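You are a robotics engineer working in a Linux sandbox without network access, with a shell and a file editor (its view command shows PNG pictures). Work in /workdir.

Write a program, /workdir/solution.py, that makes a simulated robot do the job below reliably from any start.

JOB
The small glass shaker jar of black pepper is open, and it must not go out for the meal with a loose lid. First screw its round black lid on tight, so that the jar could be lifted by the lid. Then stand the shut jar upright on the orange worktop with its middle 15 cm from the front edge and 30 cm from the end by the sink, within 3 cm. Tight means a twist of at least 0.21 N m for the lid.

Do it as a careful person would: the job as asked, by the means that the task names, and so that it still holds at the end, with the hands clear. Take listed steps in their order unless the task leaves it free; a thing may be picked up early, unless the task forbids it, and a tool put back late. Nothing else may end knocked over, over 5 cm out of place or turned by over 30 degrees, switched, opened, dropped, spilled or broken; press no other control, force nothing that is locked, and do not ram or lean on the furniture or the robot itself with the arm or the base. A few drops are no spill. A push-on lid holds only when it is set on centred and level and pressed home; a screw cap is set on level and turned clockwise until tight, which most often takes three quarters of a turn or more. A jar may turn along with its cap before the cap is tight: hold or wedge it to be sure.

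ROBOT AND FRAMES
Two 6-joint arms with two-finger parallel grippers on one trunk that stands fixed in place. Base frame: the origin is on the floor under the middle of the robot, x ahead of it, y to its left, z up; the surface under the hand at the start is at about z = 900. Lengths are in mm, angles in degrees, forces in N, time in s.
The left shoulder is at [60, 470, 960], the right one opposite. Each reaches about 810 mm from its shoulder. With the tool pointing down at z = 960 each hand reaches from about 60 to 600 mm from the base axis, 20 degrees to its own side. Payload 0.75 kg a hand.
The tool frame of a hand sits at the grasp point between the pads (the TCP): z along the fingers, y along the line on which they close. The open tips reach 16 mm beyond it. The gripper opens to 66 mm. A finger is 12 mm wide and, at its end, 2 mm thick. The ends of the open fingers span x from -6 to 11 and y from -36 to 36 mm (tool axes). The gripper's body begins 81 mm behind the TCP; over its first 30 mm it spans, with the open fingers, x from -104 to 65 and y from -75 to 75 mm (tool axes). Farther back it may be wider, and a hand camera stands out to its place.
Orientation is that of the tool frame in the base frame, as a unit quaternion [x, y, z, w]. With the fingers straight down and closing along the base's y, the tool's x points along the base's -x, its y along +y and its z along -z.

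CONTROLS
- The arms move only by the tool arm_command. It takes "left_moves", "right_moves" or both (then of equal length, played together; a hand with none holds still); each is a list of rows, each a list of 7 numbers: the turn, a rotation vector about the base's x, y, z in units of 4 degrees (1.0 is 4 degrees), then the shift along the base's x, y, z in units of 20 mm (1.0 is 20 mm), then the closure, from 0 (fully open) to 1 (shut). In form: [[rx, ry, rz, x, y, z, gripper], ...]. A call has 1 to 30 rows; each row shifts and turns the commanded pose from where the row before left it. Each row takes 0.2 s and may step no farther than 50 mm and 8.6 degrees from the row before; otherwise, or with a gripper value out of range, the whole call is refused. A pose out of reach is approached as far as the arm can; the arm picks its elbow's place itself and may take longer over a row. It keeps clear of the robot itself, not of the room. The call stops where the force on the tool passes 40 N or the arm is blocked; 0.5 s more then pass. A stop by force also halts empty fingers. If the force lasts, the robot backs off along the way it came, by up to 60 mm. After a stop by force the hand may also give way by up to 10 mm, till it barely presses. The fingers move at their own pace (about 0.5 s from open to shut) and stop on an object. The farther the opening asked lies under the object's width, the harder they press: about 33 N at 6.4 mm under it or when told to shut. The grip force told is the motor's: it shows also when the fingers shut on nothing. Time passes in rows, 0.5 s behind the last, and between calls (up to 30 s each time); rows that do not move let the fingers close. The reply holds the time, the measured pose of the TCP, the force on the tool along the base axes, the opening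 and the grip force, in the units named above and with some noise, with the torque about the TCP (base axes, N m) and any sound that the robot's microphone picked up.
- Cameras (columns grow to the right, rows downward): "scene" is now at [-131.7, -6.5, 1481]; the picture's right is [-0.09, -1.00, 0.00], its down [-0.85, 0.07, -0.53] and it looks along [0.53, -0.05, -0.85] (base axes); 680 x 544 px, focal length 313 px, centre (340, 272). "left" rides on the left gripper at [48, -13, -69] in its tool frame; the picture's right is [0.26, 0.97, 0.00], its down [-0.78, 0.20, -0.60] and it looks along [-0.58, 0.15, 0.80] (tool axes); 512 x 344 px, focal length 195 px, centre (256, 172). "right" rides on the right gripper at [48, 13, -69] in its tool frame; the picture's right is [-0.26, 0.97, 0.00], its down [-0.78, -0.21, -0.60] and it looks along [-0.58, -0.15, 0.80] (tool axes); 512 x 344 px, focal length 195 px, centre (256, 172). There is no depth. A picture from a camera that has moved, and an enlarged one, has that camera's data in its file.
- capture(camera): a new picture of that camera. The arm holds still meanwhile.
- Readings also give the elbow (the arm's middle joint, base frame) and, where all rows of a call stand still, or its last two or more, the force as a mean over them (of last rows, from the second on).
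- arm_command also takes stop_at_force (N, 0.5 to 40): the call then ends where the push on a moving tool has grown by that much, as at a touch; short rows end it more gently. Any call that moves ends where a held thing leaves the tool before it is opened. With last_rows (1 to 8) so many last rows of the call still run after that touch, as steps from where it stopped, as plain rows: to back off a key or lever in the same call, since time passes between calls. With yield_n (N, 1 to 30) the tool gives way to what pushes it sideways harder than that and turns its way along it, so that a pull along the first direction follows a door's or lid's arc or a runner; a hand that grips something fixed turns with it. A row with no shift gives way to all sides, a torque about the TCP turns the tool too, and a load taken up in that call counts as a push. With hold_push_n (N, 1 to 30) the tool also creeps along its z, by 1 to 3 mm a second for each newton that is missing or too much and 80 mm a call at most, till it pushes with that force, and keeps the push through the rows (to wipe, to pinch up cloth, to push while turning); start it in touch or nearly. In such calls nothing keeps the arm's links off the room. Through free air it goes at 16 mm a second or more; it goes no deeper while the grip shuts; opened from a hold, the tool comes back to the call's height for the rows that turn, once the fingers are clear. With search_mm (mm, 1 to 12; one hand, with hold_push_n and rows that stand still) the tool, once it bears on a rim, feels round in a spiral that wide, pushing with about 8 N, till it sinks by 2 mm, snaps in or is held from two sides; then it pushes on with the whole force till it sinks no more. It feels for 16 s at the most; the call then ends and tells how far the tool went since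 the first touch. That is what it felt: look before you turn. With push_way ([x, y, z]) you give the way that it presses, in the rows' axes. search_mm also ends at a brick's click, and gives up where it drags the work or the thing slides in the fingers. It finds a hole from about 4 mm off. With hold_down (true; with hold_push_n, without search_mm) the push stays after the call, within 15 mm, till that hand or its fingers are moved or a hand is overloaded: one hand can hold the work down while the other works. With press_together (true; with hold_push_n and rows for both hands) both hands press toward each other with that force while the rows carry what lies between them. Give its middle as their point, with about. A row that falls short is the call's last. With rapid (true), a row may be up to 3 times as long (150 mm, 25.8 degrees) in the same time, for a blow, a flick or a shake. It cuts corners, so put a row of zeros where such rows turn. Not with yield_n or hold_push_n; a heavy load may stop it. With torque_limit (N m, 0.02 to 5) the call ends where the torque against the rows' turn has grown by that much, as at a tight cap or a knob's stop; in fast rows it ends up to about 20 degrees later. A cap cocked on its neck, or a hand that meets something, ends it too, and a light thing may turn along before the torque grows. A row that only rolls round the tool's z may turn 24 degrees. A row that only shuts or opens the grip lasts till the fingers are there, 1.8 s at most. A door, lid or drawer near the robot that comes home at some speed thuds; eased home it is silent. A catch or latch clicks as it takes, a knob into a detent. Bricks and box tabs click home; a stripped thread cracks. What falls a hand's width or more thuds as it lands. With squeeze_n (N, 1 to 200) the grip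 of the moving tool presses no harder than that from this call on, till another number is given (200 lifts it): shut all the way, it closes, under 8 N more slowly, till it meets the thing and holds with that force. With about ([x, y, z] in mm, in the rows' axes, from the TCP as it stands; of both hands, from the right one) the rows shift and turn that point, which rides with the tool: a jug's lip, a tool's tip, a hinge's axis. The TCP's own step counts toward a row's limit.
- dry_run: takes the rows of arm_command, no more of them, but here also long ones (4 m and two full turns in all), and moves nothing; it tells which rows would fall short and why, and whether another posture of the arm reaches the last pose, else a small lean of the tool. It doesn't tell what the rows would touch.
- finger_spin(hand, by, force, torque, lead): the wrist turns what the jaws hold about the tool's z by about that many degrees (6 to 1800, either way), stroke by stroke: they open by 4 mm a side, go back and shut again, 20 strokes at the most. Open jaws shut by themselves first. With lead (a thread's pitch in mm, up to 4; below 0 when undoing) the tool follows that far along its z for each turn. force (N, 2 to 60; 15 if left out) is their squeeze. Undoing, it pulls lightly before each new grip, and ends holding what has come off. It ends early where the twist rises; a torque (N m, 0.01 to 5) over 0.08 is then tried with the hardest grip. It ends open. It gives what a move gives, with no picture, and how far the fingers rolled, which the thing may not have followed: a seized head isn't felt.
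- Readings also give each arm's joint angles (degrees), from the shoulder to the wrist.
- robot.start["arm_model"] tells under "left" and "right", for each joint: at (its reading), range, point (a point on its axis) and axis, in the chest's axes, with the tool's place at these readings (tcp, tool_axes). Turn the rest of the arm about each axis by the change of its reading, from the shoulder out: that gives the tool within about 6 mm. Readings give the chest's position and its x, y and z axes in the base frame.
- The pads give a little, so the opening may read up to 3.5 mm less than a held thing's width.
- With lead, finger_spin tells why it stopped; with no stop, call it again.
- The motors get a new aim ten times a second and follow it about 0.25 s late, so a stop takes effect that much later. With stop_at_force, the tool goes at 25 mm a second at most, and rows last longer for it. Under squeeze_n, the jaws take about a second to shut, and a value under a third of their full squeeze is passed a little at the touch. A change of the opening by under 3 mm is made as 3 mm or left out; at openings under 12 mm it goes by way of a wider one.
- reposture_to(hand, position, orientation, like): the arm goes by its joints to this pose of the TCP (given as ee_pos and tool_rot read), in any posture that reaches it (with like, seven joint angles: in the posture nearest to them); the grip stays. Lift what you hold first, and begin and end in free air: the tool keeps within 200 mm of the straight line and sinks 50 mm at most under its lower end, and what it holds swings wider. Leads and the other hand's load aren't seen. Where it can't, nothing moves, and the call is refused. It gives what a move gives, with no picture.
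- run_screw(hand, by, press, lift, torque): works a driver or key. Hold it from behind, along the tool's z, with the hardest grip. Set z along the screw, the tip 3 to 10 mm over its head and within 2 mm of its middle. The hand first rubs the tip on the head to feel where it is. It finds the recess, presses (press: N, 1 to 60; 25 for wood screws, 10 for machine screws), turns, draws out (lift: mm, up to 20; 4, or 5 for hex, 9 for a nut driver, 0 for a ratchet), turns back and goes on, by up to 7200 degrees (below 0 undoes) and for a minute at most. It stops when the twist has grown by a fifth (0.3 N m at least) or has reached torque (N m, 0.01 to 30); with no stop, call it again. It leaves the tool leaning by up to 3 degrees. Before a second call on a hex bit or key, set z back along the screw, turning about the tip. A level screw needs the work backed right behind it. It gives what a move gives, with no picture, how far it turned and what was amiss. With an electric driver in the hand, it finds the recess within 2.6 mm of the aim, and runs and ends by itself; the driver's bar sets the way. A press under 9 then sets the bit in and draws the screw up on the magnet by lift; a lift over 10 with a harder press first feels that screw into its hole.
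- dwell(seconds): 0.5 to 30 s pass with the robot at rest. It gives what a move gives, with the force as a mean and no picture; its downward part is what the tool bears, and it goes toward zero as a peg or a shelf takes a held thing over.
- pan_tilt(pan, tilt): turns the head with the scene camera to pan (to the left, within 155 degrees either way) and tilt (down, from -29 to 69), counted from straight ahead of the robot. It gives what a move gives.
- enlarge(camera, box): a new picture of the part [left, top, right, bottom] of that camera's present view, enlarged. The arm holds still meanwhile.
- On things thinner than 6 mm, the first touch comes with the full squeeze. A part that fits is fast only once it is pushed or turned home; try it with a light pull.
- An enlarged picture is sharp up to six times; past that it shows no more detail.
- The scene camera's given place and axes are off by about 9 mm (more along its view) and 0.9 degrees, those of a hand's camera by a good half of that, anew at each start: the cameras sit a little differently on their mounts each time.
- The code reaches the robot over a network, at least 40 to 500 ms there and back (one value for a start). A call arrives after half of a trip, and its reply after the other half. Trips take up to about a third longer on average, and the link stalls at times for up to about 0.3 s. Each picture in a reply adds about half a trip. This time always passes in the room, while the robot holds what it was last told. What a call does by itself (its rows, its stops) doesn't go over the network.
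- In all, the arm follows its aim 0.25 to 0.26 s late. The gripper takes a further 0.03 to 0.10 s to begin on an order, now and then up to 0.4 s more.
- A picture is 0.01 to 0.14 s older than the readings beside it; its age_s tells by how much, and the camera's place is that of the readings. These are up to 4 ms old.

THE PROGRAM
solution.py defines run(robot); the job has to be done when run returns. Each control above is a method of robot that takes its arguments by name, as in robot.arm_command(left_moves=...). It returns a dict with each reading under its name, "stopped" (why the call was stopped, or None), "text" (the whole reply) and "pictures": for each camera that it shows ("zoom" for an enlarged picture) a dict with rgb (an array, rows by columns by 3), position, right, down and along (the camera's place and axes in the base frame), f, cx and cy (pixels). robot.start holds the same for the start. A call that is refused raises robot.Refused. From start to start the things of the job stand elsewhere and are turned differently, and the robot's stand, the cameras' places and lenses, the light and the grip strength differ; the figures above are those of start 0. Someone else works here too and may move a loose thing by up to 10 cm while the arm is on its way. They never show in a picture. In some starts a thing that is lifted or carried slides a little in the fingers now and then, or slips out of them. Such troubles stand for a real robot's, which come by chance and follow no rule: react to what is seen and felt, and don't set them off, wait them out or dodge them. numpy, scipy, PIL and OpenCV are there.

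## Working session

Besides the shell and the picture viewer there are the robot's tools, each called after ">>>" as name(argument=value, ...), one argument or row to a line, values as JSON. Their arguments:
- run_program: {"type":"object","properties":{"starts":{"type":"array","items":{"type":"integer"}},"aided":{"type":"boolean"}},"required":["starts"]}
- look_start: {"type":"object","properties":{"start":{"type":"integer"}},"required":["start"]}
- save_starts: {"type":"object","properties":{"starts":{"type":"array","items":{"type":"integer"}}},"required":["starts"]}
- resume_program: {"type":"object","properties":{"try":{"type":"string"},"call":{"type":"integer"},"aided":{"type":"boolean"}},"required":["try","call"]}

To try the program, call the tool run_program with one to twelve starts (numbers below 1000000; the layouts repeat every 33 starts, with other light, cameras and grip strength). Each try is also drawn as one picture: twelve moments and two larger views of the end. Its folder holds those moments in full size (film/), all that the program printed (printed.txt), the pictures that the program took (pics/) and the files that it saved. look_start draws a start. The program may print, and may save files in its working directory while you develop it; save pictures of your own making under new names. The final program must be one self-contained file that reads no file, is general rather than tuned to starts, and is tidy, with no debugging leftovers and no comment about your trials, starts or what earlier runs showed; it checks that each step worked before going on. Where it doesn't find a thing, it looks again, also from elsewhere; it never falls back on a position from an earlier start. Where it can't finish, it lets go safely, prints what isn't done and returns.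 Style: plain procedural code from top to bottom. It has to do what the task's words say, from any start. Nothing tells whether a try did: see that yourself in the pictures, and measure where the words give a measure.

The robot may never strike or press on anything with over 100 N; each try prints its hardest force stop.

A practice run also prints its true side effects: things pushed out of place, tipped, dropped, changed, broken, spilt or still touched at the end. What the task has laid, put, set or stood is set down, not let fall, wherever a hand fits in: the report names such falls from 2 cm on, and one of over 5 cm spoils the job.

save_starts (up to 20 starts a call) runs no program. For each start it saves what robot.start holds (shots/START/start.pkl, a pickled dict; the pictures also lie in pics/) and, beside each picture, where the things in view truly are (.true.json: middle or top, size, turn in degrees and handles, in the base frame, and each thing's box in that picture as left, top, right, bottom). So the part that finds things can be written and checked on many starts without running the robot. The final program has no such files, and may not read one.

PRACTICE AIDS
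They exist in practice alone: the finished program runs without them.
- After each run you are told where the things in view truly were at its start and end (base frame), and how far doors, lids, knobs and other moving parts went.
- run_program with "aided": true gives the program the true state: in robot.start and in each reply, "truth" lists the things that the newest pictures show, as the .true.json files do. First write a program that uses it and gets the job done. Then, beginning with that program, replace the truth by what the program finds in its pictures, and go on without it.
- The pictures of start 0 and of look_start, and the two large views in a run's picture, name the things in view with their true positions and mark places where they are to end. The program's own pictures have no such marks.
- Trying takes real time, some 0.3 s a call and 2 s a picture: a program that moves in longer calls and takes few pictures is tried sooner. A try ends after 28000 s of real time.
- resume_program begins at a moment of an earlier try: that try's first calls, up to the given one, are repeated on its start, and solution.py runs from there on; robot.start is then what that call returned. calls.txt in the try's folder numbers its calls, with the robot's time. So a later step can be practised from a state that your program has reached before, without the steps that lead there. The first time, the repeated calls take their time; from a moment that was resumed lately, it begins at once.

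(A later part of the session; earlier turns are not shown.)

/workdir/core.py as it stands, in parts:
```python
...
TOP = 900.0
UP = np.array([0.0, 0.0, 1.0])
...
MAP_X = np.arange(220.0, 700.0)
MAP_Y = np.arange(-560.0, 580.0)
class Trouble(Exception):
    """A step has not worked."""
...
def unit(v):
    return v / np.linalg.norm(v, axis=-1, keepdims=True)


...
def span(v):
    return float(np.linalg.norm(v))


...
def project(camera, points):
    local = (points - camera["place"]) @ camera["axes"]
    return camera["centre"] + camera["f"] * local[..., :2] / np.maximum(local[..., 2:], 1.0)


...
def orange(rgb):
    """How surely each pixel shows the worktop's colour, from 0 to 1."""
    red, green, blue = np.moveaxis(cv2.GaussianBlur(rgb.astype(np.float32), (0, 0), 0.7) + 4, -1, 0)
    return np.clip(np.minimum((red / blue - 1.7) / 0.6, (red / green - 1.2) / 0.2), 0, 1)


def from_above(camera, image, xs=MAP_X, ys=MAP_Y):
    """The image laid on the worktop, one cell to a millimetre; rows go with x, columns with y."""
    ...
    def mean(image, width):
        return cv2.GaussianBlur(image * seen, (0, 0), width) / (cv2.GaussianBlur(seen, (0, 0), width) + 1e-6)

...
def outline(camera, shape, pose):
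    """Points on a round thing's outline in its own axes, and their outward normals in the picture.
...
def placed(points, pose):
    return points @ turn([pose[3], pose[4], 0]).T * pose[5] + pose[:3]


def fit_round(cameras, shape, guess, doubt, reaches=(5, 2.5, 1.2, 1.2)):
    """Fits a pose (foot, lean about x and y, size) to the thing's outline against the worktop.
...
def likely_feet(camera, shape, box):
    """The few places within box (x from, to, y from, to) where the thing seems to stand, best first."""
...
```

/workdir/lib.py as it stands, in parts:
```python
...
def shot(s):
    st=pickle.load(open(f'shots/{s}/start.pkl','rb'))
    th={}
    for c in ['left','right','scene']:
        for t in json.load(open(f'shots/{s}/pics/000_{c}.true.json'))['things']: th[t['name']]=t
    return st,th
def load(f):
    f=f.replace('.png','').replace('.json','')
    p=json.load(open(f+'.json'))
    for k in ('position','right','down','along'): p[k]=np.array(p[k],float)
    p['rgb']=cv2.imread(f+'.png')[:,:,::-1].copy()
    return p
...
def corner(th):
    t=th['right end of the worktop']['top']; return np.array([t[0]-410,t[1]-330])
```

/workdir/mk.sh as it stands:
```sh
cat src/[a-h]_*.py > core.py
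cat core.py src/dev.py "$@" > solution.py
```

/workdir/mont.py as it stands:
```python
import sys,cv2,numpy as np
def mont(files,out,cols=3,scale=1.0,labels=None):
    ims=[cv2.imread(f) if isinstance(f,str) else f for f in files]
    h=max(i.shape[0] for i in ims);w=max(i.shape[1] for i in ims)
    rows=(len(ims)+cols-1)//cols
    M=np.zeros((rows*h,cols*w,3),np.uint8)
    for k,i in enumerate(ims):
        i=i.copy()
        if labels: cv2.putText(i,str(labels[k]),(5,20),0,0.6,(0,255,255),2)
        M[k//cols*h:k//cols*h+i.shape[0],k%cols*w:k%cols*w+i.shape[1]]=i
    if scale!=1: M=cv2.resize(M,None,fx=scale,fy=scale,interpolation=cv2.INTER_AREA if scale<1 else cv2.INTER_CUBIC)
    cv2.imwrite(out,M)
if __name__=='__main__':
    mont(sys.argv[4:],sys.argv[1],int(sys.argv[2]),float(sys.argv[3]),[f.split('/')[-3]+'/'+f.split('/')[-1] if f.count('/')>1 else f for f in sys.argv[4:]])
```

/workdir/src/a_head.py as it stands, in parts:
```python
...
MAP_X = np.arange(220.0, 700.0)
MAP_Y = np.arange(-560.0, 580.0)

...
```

>>> run_program(
  starts=[3,7,10,18],
  aided=true,
)

```text
start 3: the program ran to its end; ended at 97 s after 79 calls; force stops 0; side effects: none; picture: runs/007_start3/film.png
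truly, at the start (base frame, mm): spice jar middle [314.0, 250.0, 950.0], turned 87.0 degrees; right end of the worktop top [660.0, 30.0, 900.0], turned -90.0 degrees; lid middle [330.0, 176.0, 909.0], turned -90.0 degrees; steel cup middle [609.0, 491.0, 916.0], turned -90.0 degrees; mixing bowl middle [660.0, 120.0, 950.0], turned -90.0 degrees
truly, at the end (base frame, mm): spice jar middle [314.0, 250.0, 950.0], turned 87.0 degrees; right end of the worktop top [660.0, 30.0, 900.0], turned -90.0 degrees; lid middle [330.0, 176.0, 909.0], turned -90.0 degrees; top right unit drawer middle [493.0, -50.0, 780.0], slid to 0.0 (shut 0.0, open 475.0); fork middle [620.0, -35.0, 911.0], turned -2.0 degrees; spoon middle [620.0, -85.0, 909.0], turned 3.0 degrees; mixing bowl middle [660.0, 120.0, 950.0], turned -90.0 degrees; olive middle [579.0, 559.0, 927.0], turned -82.0 degrees; second right unit drawer middle [493.0, -50.0, 636.0], slid to 0.0 (shut 0.0, open 475.0); olive middle [593.0, 537.0, 931.0], turned 0.0 degrees; olive middle [589.0, 579.0, 926.0], turned -11.0 degrees; olive bowl middle [590.0, 560.0, 920.0], turned -90.0 degrees; olive middle [598.0, 562.0, 921.0], turned -96.0 degrees; steel cup middle [609.0, 491.0, 916.0], turned -90.0 degrees; olive middle [611.0, 558.0, 926.0], turned -92.0 degrees; anchovy fillet middle [565.0, 660.0, 912.0], turned -91.0 degrees
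truly, parts that move: top right unit drawer slides from 0 (shut) to 475 (open) mm: 0 at the start, 0 to 0 on the way, 0 at the end; second right unit drawer slides from 0 (shut) to 475 (open) mm: 0 at the start, 0 to 0 on the way, 0 at the end
[ 54.46 -17.42 -74.27]
518 0.5599257946014404
[ 41.2   18.14 -67.74]
418 0.5483453273773193
tilt [-0.24  0.25  0.  ]
left 400 140 1040 90 0 [44.2, 21.3, 0.0, 64.5, 3.6, 93.3, 3.1] 490 err [11.65  5.16 -3.91  3.04 -1.62 -2.91] innov [0.18 0.71 0.26] [-0.02 -0.01 -0.01]
left 400 140 1040 90 90 [44.7, 26.6, 0.0, 55.1, 2.1, 102.5, -85.9] 370 err [10.49  5.42 -3.39  2.53 -1.08 -2.72] innov [-0.97  0.63  0.15] [-0.34  0.35 -0.07]
left 400 140 1040 90 -90 [46.7, 26.0, 0.0, 57.8, -2.7, 99.7, 93.9] 410 err [11.61  5.83 -2.57  3.39 -1.04 -2.7 ] innov [0.23 0.84 0.5 ] [ 0.4   0.21 -0.01]
left 420 60 1050 65 0 [49.3, 24.4, 0.0, 61.3, 2.8, 75.3, 3.2] 449 err [11.19  4.53 -5.29  3.33 -2.45 -2.77] innov [-0.9   0.23  0.45] [-0.25 -0.03 -0.01]
left 380 340 1050 90 0 [21.8, -4.9, 0.0, 94.4, 3.3, 88.4, 3.1] 469 err [10.18  5.05 -3.33  3.53 -0.4  -3.22] innov [-0.   -1.68 -0.43] [ 0.15 -0.08 -0.08]
left 310 470 1130 90 0 [-2.1, -21.5, 0.0, 97.2, 3.2, 103.5, 1.9] 438 err [ 7.75  3.67 -3.16  3.26  1.05 -2.51] innov [ 0.18 -2.56  0.02] [ 0.07 -0.18 -0.11]
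right 380 -120 1000 90 0 [47.7, 19.9, 0.0, 73.9, 1.2, 86.4, 5.1] 395 err [12.15  6.56 -1.12 -0.92 -0.98  5.33] innov [0.19 0.47 0.44] [0.07 0.02 0.19]
right 400 -60 1000 60 0 [50.3, 15.4, 0.0, 88.3, 1.9, 48.3, 4.4] 311 err [10.35  7.82 -0.29 -2.17 -2.61  4.9 ] innov [-0.22  0.01  1.25] [ 0.02 -0.09  0.07]
right 400 -40 1000 45 0 [52.0, 10.4, 0.0, 100.0, 0.2, 24.4, 5.6] 301 err [ 9.1   9.13 -0.   -2.66 -3.37  4.24] innov [-0.13 -0.03  0.33] [ 0.12  0.02 -0.02]
right 400 120 1060 45 0 [60.3, 35.9, 0.0, 46.3, -0.1, 51.2, 6.1] 315 err [ 8.73  6.75  0.59 -2.2  -3.74  3.51] innov [ 0.42 -1.34  1.99] [ 0.17  0.03 -0.07]
right 400 140 1060 35 0 [61.2, 36.0, 0.0, 52.4, 0.8, 36.6, 5.1] 280 err [ 7.18  7.29  0.97 -2.22 -4.24  3.06] innov [-0.57 -0.3   0.27] [-0.05 -0.03 -0.12]
right 390 -10 1060 35 0 [54.7, 9.1, 0.0, 96.2, -0.3, 20.5, 5.8] 261 err [ 8.53  8.79  0.3  -2.84 -3.81  3.62] innov [ 0.2  -0.6   0.07] [ 0.1  -0.04  0.08]
right 390 -10 1040 20 0 [54.5, 7.8, 0.0, 109.5, 1.6, -7.7, 4.5] 114 err [ 6.28 10.41  0.6  -2.99 -4.19  2.82] innov [-0.67 -0.21  0.3 ] [ 0.1  -0.04 -0.  ]
right 390 -10 1010 10 0 [55.0, 12.8, 0.0, 116.9, 2.0, -30.1, 4.0] 49 err [ 4.77 11.38  0.16 -2.85 -4.34  2.5 ] innov [-0.52 -0.1  -0.68] [0.07 0.02 0.17]
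right 390 -10 980 10 0 [54.6, 17.7, 0.0, 117.9, 3.7, -35.9, 2.5] 120 err [ 3.97 12.78  1.29 -3.07 -3.88  2.42] innov [-0.54  0.81  0.74] [-0.15  0.27 -0.19]
..........

start 7: the program ran to its end; ended at 113 s after 79 calls; force stops 0; side effects: none; picture: runs/007_start7/film.png
truly, at the start (base frame, mm): spice jar middle [361.0, 245.0, 950.0], turned 165.0 degrees; right end of the worktop top [710.0, 30.0, 900.0], turned -90.0 degrees; lid middle [380.0, 170.0, 909.0], turned -90.0 degrees
truly, at the end (base frame, mm): spice jar middle [361.0, 245.0, 950.0], turned 165.0 degrees; right end of the worktop top [710.0, 30.0, 900.0], turned -90.0 degrees; lid middle [380.0, 170.0, 909.0], turned -90.0 degrees; top right unit drawer middle [543.0, -50.0, 780.0], slid to 0.0 (shut 0.0, open 475.0); fork middle [670.0, -35.0, 911.0], turned -2.0 degrees; spoon middle [670.0, -85.0, 909.0], turned 3.0 degrees; mixing bowl middle [710.0, 120.0, 950.0], turned -90.0 degrees; olive middle [629.0, 559.0, 927.0], turned -82.0 degrees; olive middle [643.0, 537.0, 931.0], turned 0.0 degrees; olive middle [639.0, 579.0, 926.0], turned -11.0 degrees; olive bowl middle [640.0, 560.0, 920.0], turned -90.0 degrees; steel cup middle [659.0, 491.0, 916.0], turned -90.0 degrees; olive middle [661.0, 558.0, 926.0], turned -92.0 degrees; anchovy fillet middle [615.0, 660.0, 912.0], turned -91.0 degrees; anchovy fillet middle [624.0, 676.0, 914.0], turned -90.0 degrees; anchovy dish middle [629.0, 665.0, 911.0], turned -90.0 degrees
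truly, parts that move: top right unit drawer slides from 0 (shut) to 475 (open) mm: 0 at the start, 0 to 0 on the way, 0 at the end; second right unit drawer slides from 0 (shut) to 475 (open) mm: 0 at the start, 0 to 0 on the way, 0 at the end
4] [-0.09  0.14  0.02]
left 420 60 1050 65 0 [48.4, 20.0, 0.0, 71.1, 2.9, 65.5, -0.3] 426 err [13.07 -2.45 -2.69  0.96  1.79 -0.73] innov [-0.32 -0.68 -0.02] [-0.1   0.13 -0.09]
left 380 340 1050 90 0 [23.0, -6.9, 0.0, 96.8, -0.8, 87.1, 0.9] 461 err [11.86 -3.89 -0.46 -0.24  2.15 -0.68] innov [-0.28  0.68 -0.8 ] [-0.12 -0.02 -0.05]
left 310 470 1130 90 0 [0.8, -22.8, 0.0, 98.7, -1.2, 102.4, 1.0] 345 err [12.79 -5.88 -0.2  -1.01  2.   -0.82] innov [0.02 1.01 0.15] [-0.01 -0.01 -0.  ]
right 380 -120 1000 90 0 [50.0, 22.4, 0.0, 69.4, -1.6, 86.7, 6.3] 440 err [ 10.46 -13.03  -0.74  -0.92   1.94   4.12] innov [ 0.41 -0.11 -0.31] [-0.06 -0.04  0.04]
right 400 -60 1000 60 0 [52.7, 17.6, 0.0, 86.0, -2.9, 46.7, 8.3] 308 err [ 12.84 -14.05  -3.96  -2.51   0.16   3.03] innov [ 0.81 -0.39 -0.65] [-0.21 -0.02 -0.12]
right 400 -40 1000 45 0 [54.5, 12.5, 0.0, 97.0, -6.1, 23.6, 10.7] 327 err [ 15.28 -14.07  -5.12  -3.29  -0.82   2.04] innov [ 0.07 -0.21  0.08] [-0.08  0.08  0.07]
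right 400 120 1060 45 0 [62.0, 41.2, 0.0, 36.8, -1.0, 53.2, 5.4] 236 err [ 15.79 -11.72  -5.23  -3.03  -1.29   2.79] innov [0.66 1.38 0.66] [-0.04 -0.06  0.08]
right 400 140 1060 35 0 [62.9, 40.1, 0.0, 47.9, -4.0, 36.7, 7.9] 219 err [ 17.32 -11.92  -5.93  -3.29  -1.61   2.  ] innov [-0.25  0.35  0.1 ] [-0.03 -0.05 -0.02]
right 390 -10 1060 35 0 [57.7, 8.5, 0.0, 93.4, -7.4, 20.4, 12.4] 211 err [ 16.11 -12.83  -5.69  -3.57  -1.39   1.34] innov [-0.65  0.05  0.45] [-0.08  0.09 -0.03]
   # 68 arm_command ["right hand out of reach, approached as far as the arm can: row 2 (row 2: the arm can't take that pose from this posture; short by 3.0 mm and 1.0 degrees)"]
right 390 -10 1040 20 0 [57.3, 8.2, 0.0, 102.5, -38.0, 3.8, 42.6] 186 err [ 18.98 -14.3   -6.2   -3.75  -1.97  -0.05] innov [-1.33 -0.36 -1.35] [-0.12  0.23  0.18]
   # 72 arm_command ["right hand out of reach, approached as far as the arm can: row 1 (row 1: the arm can't take that pose from this posture; short by 25.0 mm and 4.0 degrees)"]
right 390 -10 1010 10 0 [57.2, 8.1, 0.0, 103.0, -41.5, 3.1, 45.9] 177 err [ 19.04 -14.13  -6.36  -3.69  -2.04  -0.29] innov [-0.31  0.01 -0.37] [ 0.02  0.01 -0.13]
   # 76 arm_command ["right hand out of reach, approached as far as the arm can: row 1 (row 1: the arm can't take that pose from this posture; short by 23.0 mm and 5.0 degrees)"]
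right 390 -10 980 10 0 [57.2, 8.0, 0.0, 103.1, -41.5, 3.0, 45.9] 182 err [ 19.07 -14.27  -6.47  -3.66  -2.02  -0.28] innov [ 0.1  -0.16  0.2 ] [0.02 0.03 0.02]
..........

start 10: the program ran to its end; ended at 103 s after 79 calls; force stops 0; side effects: none; picture: runs/007_start10/film.png
truly, at the start (base frame, mm): spice jar middle [327.0, 288.0, 950.0], turned 139.0 degrees; right end of the worktop top [660.0, 30.0, 900.0], turned -90.0 degrees; lid middle [330.0, 158.0, 909.0], turned -90.0 degrees; olive middle [593.0, 537.0, 931.0], turned 0.0 degrees; olive middle [579.0, 559.0, 927.0], turned -82.0 degrees; steel cup middle [609.0, 491.0, 916.0], turned -90.0 degrees; olive bowl middle [590.0, 560.0, 920.0], turned -90.0 degrees; olive middle [589.0, 579.0, 926.0], turned -11.0 degrees; olive middle [598.0, 562.0, 921.0], turned -96.0 degrees; olive middle [611.0, 558.0, 926.0], turned -92.0 degrees; mint bowl middle [663.0, 537.0, 920.0], turned -90.0 degrees; anchovy dish middle [579.0, 665.0, 911.0], turned -90.0 degrees; wooden spoon middle [665.0, 305.0, 908.0], turned 10.0 degrees; mayonnaise bowl middle [644.0, 615.0, 923.0], turned -90.0 degrees; garlic dish middle [650.0, 660.0, 956.0], turned -90.0 degrees
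truly, at the end (base frame, mm): spice jar middle [327.0, 288.0, 950.0], turned 139.0 degrees; right end of the worktop top [660.0, 30.0, 900.0], turned -90.0 degrees; lid middle [330.0, 158.0, 909.0], turned -90.0 degrees; top right unit drawer middle [493.0, -50.0, 780.0], slid to 0.0 (shut 0.0, open 475.0); fork middle [620.0, -35.0, 911.0], turned -2.0 degrees; spoon middle [620.0, -85.0, 909.0], turned 3.0 degrees; mixing bowl middle [660.0, 120.0, 950.0], turned -90.0 degrees; olive middle [579.0, 559.0, 927.0], turned -82.0 degrees; olive middle [593.0, 537.0, 931.0], turned 0.0 degrees; second right unit drawer middle [493.0, -50.0, 636.0], slid to 0.0 (shut 0.0, open 475.0); olive middle [589.0, 579.0, 926.0], turned -11.0 degrees; olive bowl middle [590.0, 560.0, 920.0], turned -90.0 degrees; olive middle [598.0, 562.0, 921.0], turned -96.0 degrees; steel cup middle [609.0, 491.0, 916.0], turned -90.0 degrees; olive middle [611.0, 558.0, 926.0], turned -92.0 degrees; anchovy fillet middle [565.0, 660.0, 912.0], turned -91.0 degrees
truly, parts that move: top right unit drawer slides from 0 (shut) to 475 (open) mm: 0 at the start, 0 to 0 on the way, 0 at the end; second right unit drawer slides from 0 (shut) to 475 (open) mm: 0 at the start, 0 to 0 on the way, 0 at the end
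 -3.3, 95.7, -4.4] 493 err [-1.73 -0.5  -4.59 -1.53  2.37  4.46] innov [-0.88  1.73  1.61] [-0.08 -0.07  0.14]
left 400 140 1040 90 90 [43.5, 22.9, 0.0, 61.9, 1.3, 93.8, -95.1] 310 err [-3.27 -0.79 -3.64 -1.12  2.86  4.38] innov [-1.42  0.4   0.86] [ 0.22  0.09 -0.02]
   # 28 arm_command ['left hand out of reach, approached as far as the arm can: row 12 (row 12: joint 6 at its end (1 is at the shoulder); short by 1.0 mm and 4.0 degrees)']
left 400 140 1040 90 -90 [42.2, 24.2, 0.0, 59.0, 4.2, 96.6, -174.9] 135 err [-3.9   0.63 -3.46 -0.83  2.63  4.33] innov [-0.9   1.5  -0.13] [ 0.16 -0.24 -0.02]
left 420 60 1050 65 0 [47.4, 24.4, 0.0, 61.1, 2.7, 73.4, -7.0] 448 err [-1.23  1.36 -4.02 -2.14  3.88  4.04] innov [0.18 1.29 1.65] [-0.2   0.07  0.  ]
left 380 340 1050 90 0 [24.0, -2.0, 0.0, 93.4, -2.5, 88.0, -3.9] 384 err [-0.91 -7.37 -5.74 -2.21  1.99  4.83] innov [-1.08 -2.98 -0.85] [0.04 0.21 0.15]
left 310 470 1130 90 0 [0.5, -19.2, 0.0, 94.8, -3.1, 103.7, -5.0] 401 err [  2.95 -12.83  -8.49  -2.69   0.98   4.2 ] innov [ 1.17 -4.36 -2.24] [ 0.02 -0.03  0.09]
right 380 -120 1000 90 0 [47.1, 21.3, 0.0, 70.3, 0.7, 86.4, 2.9] 406 err [-1.03 -1.02 -5.21 -2.06  1.06  3.  ] innov [0.24 0.63 1.16] [0.16 0.16 0.1 ]
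right 400 -60 1000 60 0 [49.6, 16.9, 0.0, 86.5, 1.3, 46.8, 1.9] 293 err [-0.54 -1.43 -7.18 -2.94 -0.15  2.61] innov [ 0.15 -0.99  2.1 ] [ 0.   -0.11 -0.1 ]
right 400 -40 1000 45 0 [51.4, 12.0, 0.0, 97.4, 2.1, 23.2, 0.7] 279 err [ 0.13  0.07 -8.56 -3.36 -0.69  2.2 ] innov [ 0.21 -0.03  0.59] [-0.02  0.06  0.04]
right 400 120 1060 45 0 [60.0, 38.8, 0.0, 40.1, 0.1, 52.4, 3.3] 239 err [  1.72  -4.42 -10.13  -3.32  -1.47   1.62] innov [ 0.35 -4.88  0.19] [-0.07 -0.15 -0.04]
right 400 140 1060 35 0 [61.1, 39.2, 0.0, 47.3, 1.0, 36.6, 2.4] 233 err [  2.    -4.04 -10.34  -3.5   -1.7    1.41] innov [ 0.7  -1.37  0.6 ] [-0.12  0.02 -0.06]
right 390 -10 1060 35 0 [55.0, 9.5, 0.0, 93.3, 1.3, 20.5, 2.2] 217 err [  1.24  -0.31 -10.32  -3.55  -1.14   1.63] innov [ 0.66 -1.07 -1.3 ] [-0.11 -0.   -0.17]
right 390 -10 1040 20 0 [54.3, 8.7, 0.0, 107.3, -2.8, -8.8, 6.2] 87 err [ 1.61  1.26 -9.42 -3.97 -1.53  0.51] innov [-0.42 -0.93  1.04] [-0.31 -0.17 -0.35]
right 390 -10 1010 10 0 [54.3, 14.4, 0.0, 114.5, -0.6, -31.7, 4.0] 44 err [ 1.95  2.78 -9.34 -3.81 -1.57  0.31] innov [-0.46 -0.16  0.51] [0.17 0.05 0.27]
right 390 -10 980 10 0 [54.2, 18.2, 0.0, 116.3, -0.9, -36.6, 4.2] 96 err [ 2.08  2.42 -8.03 -3.8  -1.44  0.63] innov [ 0.34 -0.41  1.18] [-0.09  0.07  0.18]
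..........

start 18: the program ran to its end; ended at 88 s after 79 calls; force stops 0; side effects: none; picture: runs/007_start18/film.png
truly, at the start (base frame, mm): spice jar middle [390.0, 286.0, 950.0], turned -132.0 degrees; right end of the worktop top [660.0, 30.0, 900.0], turned -90.0 degrees; lid middle [330.0, 107.0, 909.0], turned -90.0 degrees; steel cup middle [609.0, 491.0, 916.0], turned -90.0 degrees; olive middle [579.0, 559.0, 927.0], turned -82.0 degrees; olive bowl middle [590.0, 560.0, 920.0], turned -90.0 degrees; olive middle [589.0, 579.0, 926.0], turned -11.0 degrees; olive middle [598.0, 562.0, 921.0], turned -96.0 degrees; olive middle [611.0, 558.0, 926.0], turned -92.0 degrees
truly, at the end (base frame, mm): spice jar middle [390.0, 286.0, 950.0], turned -132.0 degrees; right end of the worktop top [660.0, 30.0, 900.0], turned -90.0 degrees; lid middle [330.0, 107.0, 909.0], turned -90.0 degrees; top right unit drawer middle [493.0, -50.0, 780.0], slid to 0.0 (shut 0.0, open 475.0); fork middle [620.0, -35.0, 911.0], turned -2.0 degrees; spoon middle [620.0, -85.0, 909.0], turned 3.0 degrees; mixing bowl middle [660.0, 120.0, 950.0], turned -90.0 degrees; olive middle [579.0, 559.0, 927.0], turned -82.0 degrees; olive middle [593.0, 537.0, 931.0], turned 0.0 degrees; second right unit drawer middle [493.0, -50.0, 636.0], slid to 0.0 (shut 0.0, open 475.0); olive middle [589.0, 579.0, 926.0], turned -11.0 degrees; olive bowl middle [590.0, 560.0, 920.0], turned -90.0 degrees; olive middle [598.0, 562.0, 921.0], turned -96.0 degrees; steel cup middle [609.0, 491.0, 916.0], turned -90.0 degrees; olive middle [611.0, 558.0, 926.0], turned -92.0 degrees; anchovy fillet middle [565.0, 660.0, 912.0], turned -91.0 degrees
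truly, parts that move: top right unit drawer slides from 0 (shut) to 475 (open) mm: 0 at the start, 0 to 0 on the way, 0 at the end; second right unit drawer slides from 0 (shut) to 475 (open) mm: 0 at the start, 0 to 0 on the way, 0 at the end
ov [0.62 0.22 1.09] [-0.11  0.04  0.16]
left 400 140 1040 90 90 [43.5, 19.1, 0.0, 70.4, -2.4, 88.1, -91.2] 267 err [ -0.17 -20.77   1.37  -5.48   1.18   0.73] innov [0.01 0.64 1.05] [-0.19 -0.28  0.06]
left 400 140 1040 90 -90 [40.3, 21.8, 0.0, 62.3, 4.5, 97.4, 85.2] 422 err [  1.43 -20.84   2.14  -5.52   1.38   0.46] innov [1.01 0.38 0.43] [-0.32  0.2   0.06]
left 420 60 1050 65 0 [47.6, 15.5, 0.0, 78.4, -0.9, 58.6, -0.7] 374 err [  1.27 -17.41   5.94  -5.31   1.96   1.09] innov [1.53 0.99 1.19] [ 0.14 -0.26  0.23]
left 380 340 1050 90 0 [21.7, -2.8, 0.0, 94.3, -3.9, 90.2, -3.9] 385 err [  5.83 -22.87  -1.41  -5.29  -0.62   0.73] innov [-0.5  -0.84 -0.71] [ 0.16 -0.04 -0.03]
left 310 470 1130 90 0 [-1.4, -17.8, 0.0, 94.2, -4.8, 106.5, -3.5] 398 err [ 12.28 -21.46  -3.59  -4.31  -2.56  -0.55] innov [ 0.5  -0.79 -0.76] [ 0.15 -0.02 -0.05]
right 380 -120 1000 90 0 [48.1, 25.8, 0.0, 64.9, 0.3, 91.2, -3.5] 382 err [-0.48 -9.   -1.53  1.28 -1.13 -3.77] innov [-0.2  -0.09 -0.37] [-0.17 -0.17 -0.1 ]
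right 400 -60 1000 60 0 [51.0, 20.2, 0.0, 81.1, -0.3, 52.7, -3.2] 298 err [  0.2  -10.33   1.95   2.17  -0.17  -3.54] innov [-0.   -0.93  0.65] [-0.08 -0.15 -0.09]
right 400 -40 1000 45 0 [52.4, 14.8, 0.0, 93.1, 0.1, 28.9, -3.2] 242 err [  0.32 -10.94   3.45   2.53   0.47  -3.25] innov [ 0.22 -0.04  0.11] [ 0.    0.08 -0.14]
right 400 120 1060 45 0 [60.4, 48.5, 0.0, 22.0, 0.5, 64.0, -3.3] 151 err [  1.06 -12.34   2.21   2.43   0.97  -3.02] innov [-2.29 -1.77 -1.39] [0.09 0.19 0.1 ]
right 400 140 1060 35 0 [61.4, 46.0, 0.0, 37.4, 0.3, 45.5, -3.9] 151 err [  1.74 -12.91   3.13   2.66   1.05  -2.73] innov [-0.3  -0.67  0.48] [ 0.13 -0.09  0.11]
right 390 -10 1060 35 0 [55.4, 11.9, 0.0, 88.1, -0.9, 26.0, -2.5] 129 err [ -0.22 -12.04   3.63   2.9    0.84  -2.7 ] innov [-0.3  -0.76 -0.7 ] [ 0.08 -0.07 -0.03]
   # 68 arm_command ["right hand out of reach, approached as far as the arm can: row 3 (row 3: the arm can't take that pose from this posture; short by 8.0 mm and 3.0 degrees)"]
right 390 -10 1040 20 0 [55.1, 11.1, 0.0, 101.4, 9.4, 2.4, -12.3] 83 err [  2.62 -14.81   3.95   3.16   1.23  -2.22] innov [ 2.5  -1.91 -0.17] [0.21 0.2  0.22]
right 390 -10 1010 10 0 [55.6, 15.6, 0.0, 111.4, -0.6, -26.2, -2.7] 38 err [  0.74 -14.15   5.18   2.95   1.44  -2.07] innov [ 0.27 -0.75  0.7 ] [-0.33 -0.01 -1.28]
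right 390 -10 980 10 0 [54.6, 21.1, 0.0, 111.9, -1.7, -31.3, -1.9] 73 err [  0.78 -14.91   4.96   2.98   1.32  -1.98] innov [-0.48 -1.18 -0.35] [ 0.05 -0.04  0.14]
..........
```

```bash
cd /workdir; cat >> src/d_things.py <<'E'
def worktop_edges(tiles):
    """The worktop's front corner by the sink, and the ways from it to the back and along the front."""
    shares = sum(from_above(tile, orange(tile["rgb"]) - 0.5) for tile in tiles).clip(-0.5, 0.5)

    def edge(image, along, across, swap, height):
        rising = np.cumsum(image, axis=0)
        rising = rising[60:] - 2 * rising[20:-40] + rising[:-60]
        clear = rising.max(0) > 20
        points = np.column_stack([across[21 + rising.argmax(0)], along])[clear][:, ::swap]
        rays = np.column_stack([points, np.full(len(points), TOP)]) - tiles[0]["place"]
        points = (tiles[0]["place"] + rays * (height - tiles[0]["place"][2]) / rays[:, 2:])[:, :2]
        best = np.zeros(len(points), bool)
        for a, b in np.random.default_rng(0).integers(0, max(len(points), 1), (400 if len(points) else 0, 2)):
            way = (points[b] - points[a])[::swap]
            if abs(way[1]) > 40 and abs(way[0]) < 0.25 * abs(way[1]):
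                near = abs((points - points[a])[:, ::swap] @ unit(way[::-1] * [1, -1])) < 2
                best = max(best, near, key=np.sum)
        if best.sum() < 100:
            raise Trouble("the worktop's edges were not found")
        line = cv2.fitLine(points[best].astype(np.float32), cv2.DIST_L2, 0, 0.01, 0.01).ravel().astype(float)
        return np.append(line[2:], TOP), np.append(line[:2] * np.sign(line[:2].sum()), 0)

    front, along = edge(shares, MAP_Y, MAP_X, 1, TOP - TRIM_DEPTH)
    end, _ = edge(shares.T, MAP_X, MAP_Y, -1, TOP)
    return front + (end - front) @ along * along, np.cross(along, UP), along


E
sed -i 's/^MAP_X = .*/TRIM_DEPTH = 30.0\nMAP_X = np.arange(180.0, 700.0)/' src/a_head.py; sh mk.sh e5.py
cat > t12.py <<'E'
from lib import *
import core as C,time
ims=[]
for s in(3,7,10,18):
    st,th=shot(s);c=corner(th);L,D=pickle.load(open(f'runs/007_start{s}/log.pkl','rb'));T=D['tiles']
    co,back,along=C.worktop_edges(T)
    W=sum(C.from_above(t,np.ones(t['rgb'].shape[:2],np.float32)) for t in T)+1e-6
    M=np.dstack([sum(C.from_above(t,t['rgb'][...,k].astype(np.float32)) for t in T)/W for k in range(3)])
    a=np.arange(-40,260.);b=np.arange(-30,720,.25);P=co+a[:,None,None]*back+b[None,:,None]*along
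    R=cv2.remap(M.astype(np.float32),(P[...,1]-C.MAP_Y[0]).astype(np.float32),(P[...,0]-C.MAP_X[0]).astype(np.float32),cv2.INTER_LINEAR)
    pr=np.median(R[80:,:,0],0);pr=cv2.GaussianBlur(pr[None],(0,0),4)[0];lines=[b[(abs(b-y)<12)][pr[abs(b-y)<12].argmin()] for y in(20,335,668)]
    print(s,'corner',co,along,'lines',lines,lines[2]-lines[1])
    for n,sh in(('spice jar',C.JAR),('lid',C.LID)):
        f=C.likely_feet(D['scene'],sh,[co[0],co[0]+300,co[1],co[1]+800])[0]
        t=min(T,key=lambda t:C.span(C.project(t,f+[0,0,40])-[340,272]))
        t0=time.time();p,q=C.fit_round([t],sh,[*f,0,0,1],[10,10,.01,.01,.01,.03])
        rel=np.array([(p[:3]-co)@back,(p[:3]-co)@along])
        print('   ',n,p[:3],'size %.4f'%p[5],'pitch/size %.1f'%((lines[2]-lines[1])/p[5]),q,'rel',rel/p[5]-(th[n]['centre'][:2]-c),round(time.time()-t0,2))
        pts,_=C.outline(t,sh,p);uv=C.project(t,C.placed(pts,p));m=uv.mean(0).round()
        k=2 if sh is C.JAR else 3;w,h=(180,270) if k==2 else (120,120)
        im=cv2.resize(cv2.getRectSubPix(np.ascontiguousarray(t['rgb']),(w,h),tuple(m-.5))[:,:,::-1],None,fx=k,fy=k,interpolation=cv2.INTER_CUBIC)
        for u in uv:cv2.circle(im,tuple(((u-m+[w/2,h/2])*k).astype(int)),0,(0,255,0),-1)
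        ims.append(im)
cv2.imwrite('v/a.png',np.vstack([np.hstack(ims[::2]),np.hstack(ims[1::2])]))
E
python3 t12.py
```

```text
3 corner [ 305.56 -273.39  900.  ] [-0.01  1.    0.  ] lines [np.float64(8.25), np.float64(341.75), np.float64(656.25)] 314.5
    spice jar [323.34 252.4  900.  ] size 0.9864 pitch/size 318.8 [np.float64(0.7355371900826446)] rel [-42.67 -17.07] 0.03
    lid [339.1  179.14 900.  ] size 0.9770 pitch/size 321.9 [np.float64(0.9777777777777777)] rel [-42.8  -13.05] 0.01
7 corner [ 311.31 -305.25  900.  ] [0.01 1.   0.  ] lines [np.float64(18.25), np.float64(340.0), np.float64(674.25)] 334.25
    spice jar [372.02 238.63 900.  ] size 1.0085 pitch/size 331.4 [np.float64(0.8278688524590164)] rel [-3.75 -5.39] 0.03
    lid [391.41 163.53 900.  ] size 0.9926 pitch/size 336.7 [np.float64(0.9777777777777777)] rel [-1.89  2.69] 0.02
10 corner [ 290.41 -272.82  900.  ] [0.01 1.   0.  ] lines [np.float64(8.25), np.float64(346.75), np.float64(656.25)] 309.5
    spice jar [327.76 281.88 900.  ] size 0.9647 pitch/size 320.8 [np.float64(0.8083333333333333)] rel [-41.73 -12.76] 0.02
    lid [328.71 154.64 900.  ] size 0.9639 pitch/size 321.1 [np.float64(0.9777777777777777)] rel [-42.92 -14.32] 0.01Traceback (most recent call last):
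  File "/workdir/t12.py", line 6, in <module>
    co,back,along=C.worktop_edges(T)
                  ~~~~~~~~~~~~~~~^^^
  File "/workdir/core.py", line 316, in worktop_edges
    end, _ = edge(shares.T, MAP_X, MAP_Y, -1, TOP)
             ~~~~^^^^^^^^^^^^^^^^^^^^^^^^^^^^^^^^^
  File "/workdir/core.py", line 311, in edge
    raise Trouble("the worktop's edges were not found")
core.Trouble: the worktop's edges were not found
```

View /workdir/v/a.png

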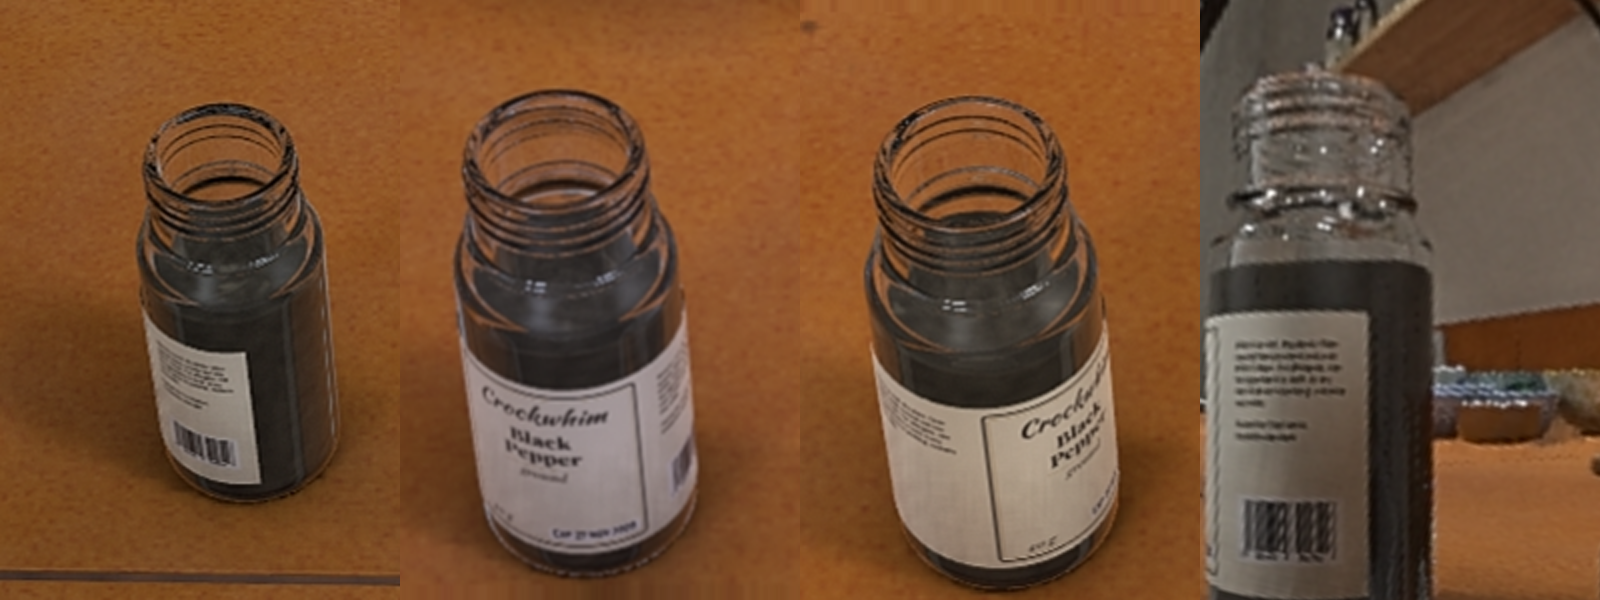

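```bash
cd /workdir; cat > t13.py <<'E'
from lib import *
import core as C,time
ims=[]
for s in(3,7,10,18):
    L,D=pickle.load(open(f'runs/007_start{s}/log.pkl','rb'));T=D['tiles']
    W=sum(C.from_above(t,np.ones(t['rgb'].shape[:2],np.float32)) for t in T)+1e-6
    M=np.dstack([sum(C.from_above(t,t['rgb'][...,k].astype(np.float32)) for t in T)/W for k in range(3)])
    O=sum(C.from_above(t,C.orange(t['rgb'])) for t in T)/W
    ims+=[M[::-1,::-1,::-1].astype(np.uint8),cv2.cvtColor((O[::-1,::-1]*255).astype(np.uint8),8)]
    print(s,[tuple(int(x) for x in v) for v in M[40:160:8,450]])
mont(ims,'v/a.png',2,.5)
E
python3 t13.py
```

```text
3 [(0, 0, 0), (0, 0, 0), (0, 0, 0), (0, 0, 0), (79, 53, 30), (97, 64, 39), (105, 71, 47), (91, 63, 45), (117, 74, 47), (183, 117, 55), (176, 104, 48), (174, 100, 44), (183, 112, 52), (180, 109, 44), (177, 106, 47)]
7 [(0, 0, 0), (0, 0, 0), (0, 0, 0), (0, 0, 0), (132, 117, 92), (110, 97, 77), (120, 106, 82), (122, 107, 84), (123, 108, 85), (69, 41, 21), (80, 46, 24), (91, 53, 30), (94, 58, 36), (82, 51, 33), (100, 62, 42)]
10 [(0, 0, 0), (0, 0, 0), (0, 0, 0), (0, 0, 0), (0, 0, 0), (71, 48, 35), (59, 39, 25), (129, 72, 31), (134, 79, 34), (136, 80, 36), (132, 75, 32), (140, 82, 34), (139, 82, 35), (137, 77, 35), (143, 88, 43)]
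18 [(0, 0, 0), (0, 0, 0), (0, 0, 0), (0, 0, 0), (90, 56, 35), (102, 67, 48), (91, 63, 48), (111, 65, 40), (159, 85, 37), (165, 93, 40), (167, 97, 43), (168, 98, 44), (170, 100, 45), (170, 99, 45), (154, 95, 56)]
```

View /workdir/v/a.png

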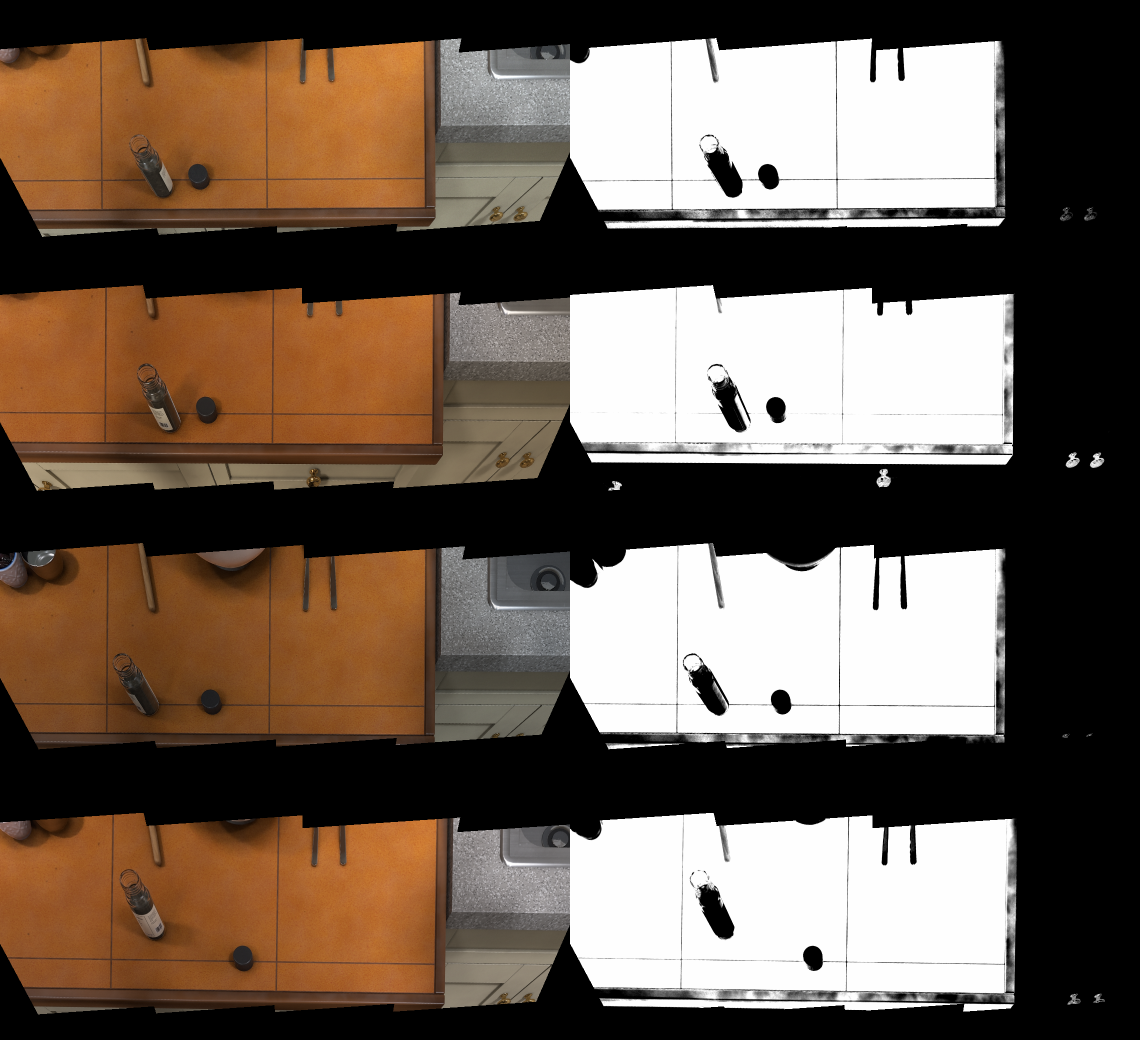

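```bash
cd /workdir; python3 - <<'E'
s=open('src/d_things.py').read()
s=s[:s.index('def worktop_edges')]+'''def first_border(tiled, across, along):
    """The straight line where the tiles begin along an image's first axis: a point and a way."""
    total = np.cumsum(tiled, axis=0)
    rise = total[30:] - 2 * total[15:-15] + total[:-30]
    first = (rise - 0.2 * total[:-30]).argmax(0)
    points = np.column_stack([across[first + 15] + 0.5, along])[rise[first, np.arange(len(along))] > 6]
    best = []
    for a in points[::10]:
        for slope in np.arange(-0.1, 0.1, 0.005):
            best = max(best, points[abs((points - a) @ [1, slope]) < 2.5], key=len)
    if len(best) < 120:
        raise Trouble("the worktop's edges were not found")
    line = cv2.fitLine(best.astype(np.float32), cv2.DIST_L2, 0, 0.01, 0.01).ravel().astype(float)
    return line[2:], line[:2] * np.sign(line[1])


def worktop_frame(cameras):
    """The worktop's front corner by the sink, and the ways from it to the back and along the front."""
    warmth = np.max([from_above(c, c["rgb"][..., 0].astype(np.float32) - c["rgb"][..., 2]) for c in cameras], axis=0)
    tiled = np.clip((warmth / np.percentile(warmth, 80) - 0.48) / 0.25, 0, 1)
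    front, along = first_border(tiled, MAP_X, MAP_Y)
    end = first_border(tiled.T, MAP_Y, MAP_X)[0][::-1]
    corner = np.append(front + (end - front) @ along * along, TOP)
    ways = np.array([[along[1], -along[0], 0], [along[0], along[1], 0]])
    return corner - TRIM @ ways, ways


'''
open('src/d_things.py','w').write(s)
s=open('src/a_head.py').read()
s=s.replace("TRIM_DEPTH = 30.0","TRIM = np.array([0.0, 0.0])").replace("np.arange(180.0, 700.0)","np.arange(180.0, 800.0)").replace("np.arange(-560.0, 580.0)","np.arange(-600.0, 700.0)")
open('src/a_head.py','w').write(s)
s=open('t12.py').read()
s=s.replace("co,back,along=C.worktop_edges(T)","co,(back,along)=C.worktop_frame(T);print(C.worktop_frame([D['scene']])[0])").replace("(20,335,668)","(0,315,648)")
open('t12.py','w').write(s)
E
sh mk.sh e5.py; python3 t12.py
```

```text
[ 284.62 -272.17  900.  ]
3 corner [ 285.03 -269.87  900.  ] [-0.01  1.    0.  ] lines [np.float64(-2.5), np.float64(315.0), np.float64(645.5)] 330.5
    spice jar [323.34 252.4  900.  ] size 0.9864 pitch/size 335.1 [np.float64(0.743801652892562)] rel [-22.32 -20.74] 0.03
    lid [339.1  179.14 900.  ] size 0.9770 pitch/size 338.3 [np.float64(0.9777777777777777)] rel [-22.19 -16.73] 0.01
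[ 331.06 -287.15  900.  ]
7 corner [ 331.4  -284.64  900.  ] [0.01 1.   0.  ] lines [np.float64(-2.5), np.float64(319.25), np.float64(653.75)] 334.5
    spice jar [371.94 238.62 900.  ] size 1.0091 pitch/size 331.5 [np.float64(0.8360655737704918)] rel [-23.85 -26.23] 0.02
    lid [391.41 163.53 900.  ] size 0.9926 pitch/size 337.0 [np.float64(0.9777777777777777)] rel [-22.19 -18.16] 0.01
[ 270.39 -269.95  900.  ]
10 corner [ 270.19 -268.52  900.  ] [0.01 1.   0.  ] lines [np.float64(-2.5), np.float64(309.75), np.float64(636.25)] 326.5
    spice jar [327.76 281.88 900.  ] size 0.9647 pitch/size 338.5 [np.float64(0.8083333333333333)] rel [-21.53 -17.02] 0.02
    lid [328.71 154.64 900.  ] size 0.9639 pitch/size 338.7 [np.float64(0.9777777777777777)] rel [-22.53 -18.58] 0.01
[ 272.33 -289.78  900.  ]
18 corner [ 273.13 -288.37  900.  ] [0.02 1.   0.  ] lines [np.float64(-2.5), np.float64(315.75), np.float64(646.75)] 331.0
    spice jar [399.05 269.33 900.  ] size 0.9830 pitch/size 336.7 [np.float64(0.8548387096774194)] rel [-20.86 -16.69] 0.02
    lid [335.79  91.66 900.  ] size 0.9787 pitch/size 338.2 [np.float64(0.9666666666666667)] rel [-22.1  -17.72] 0.01
```

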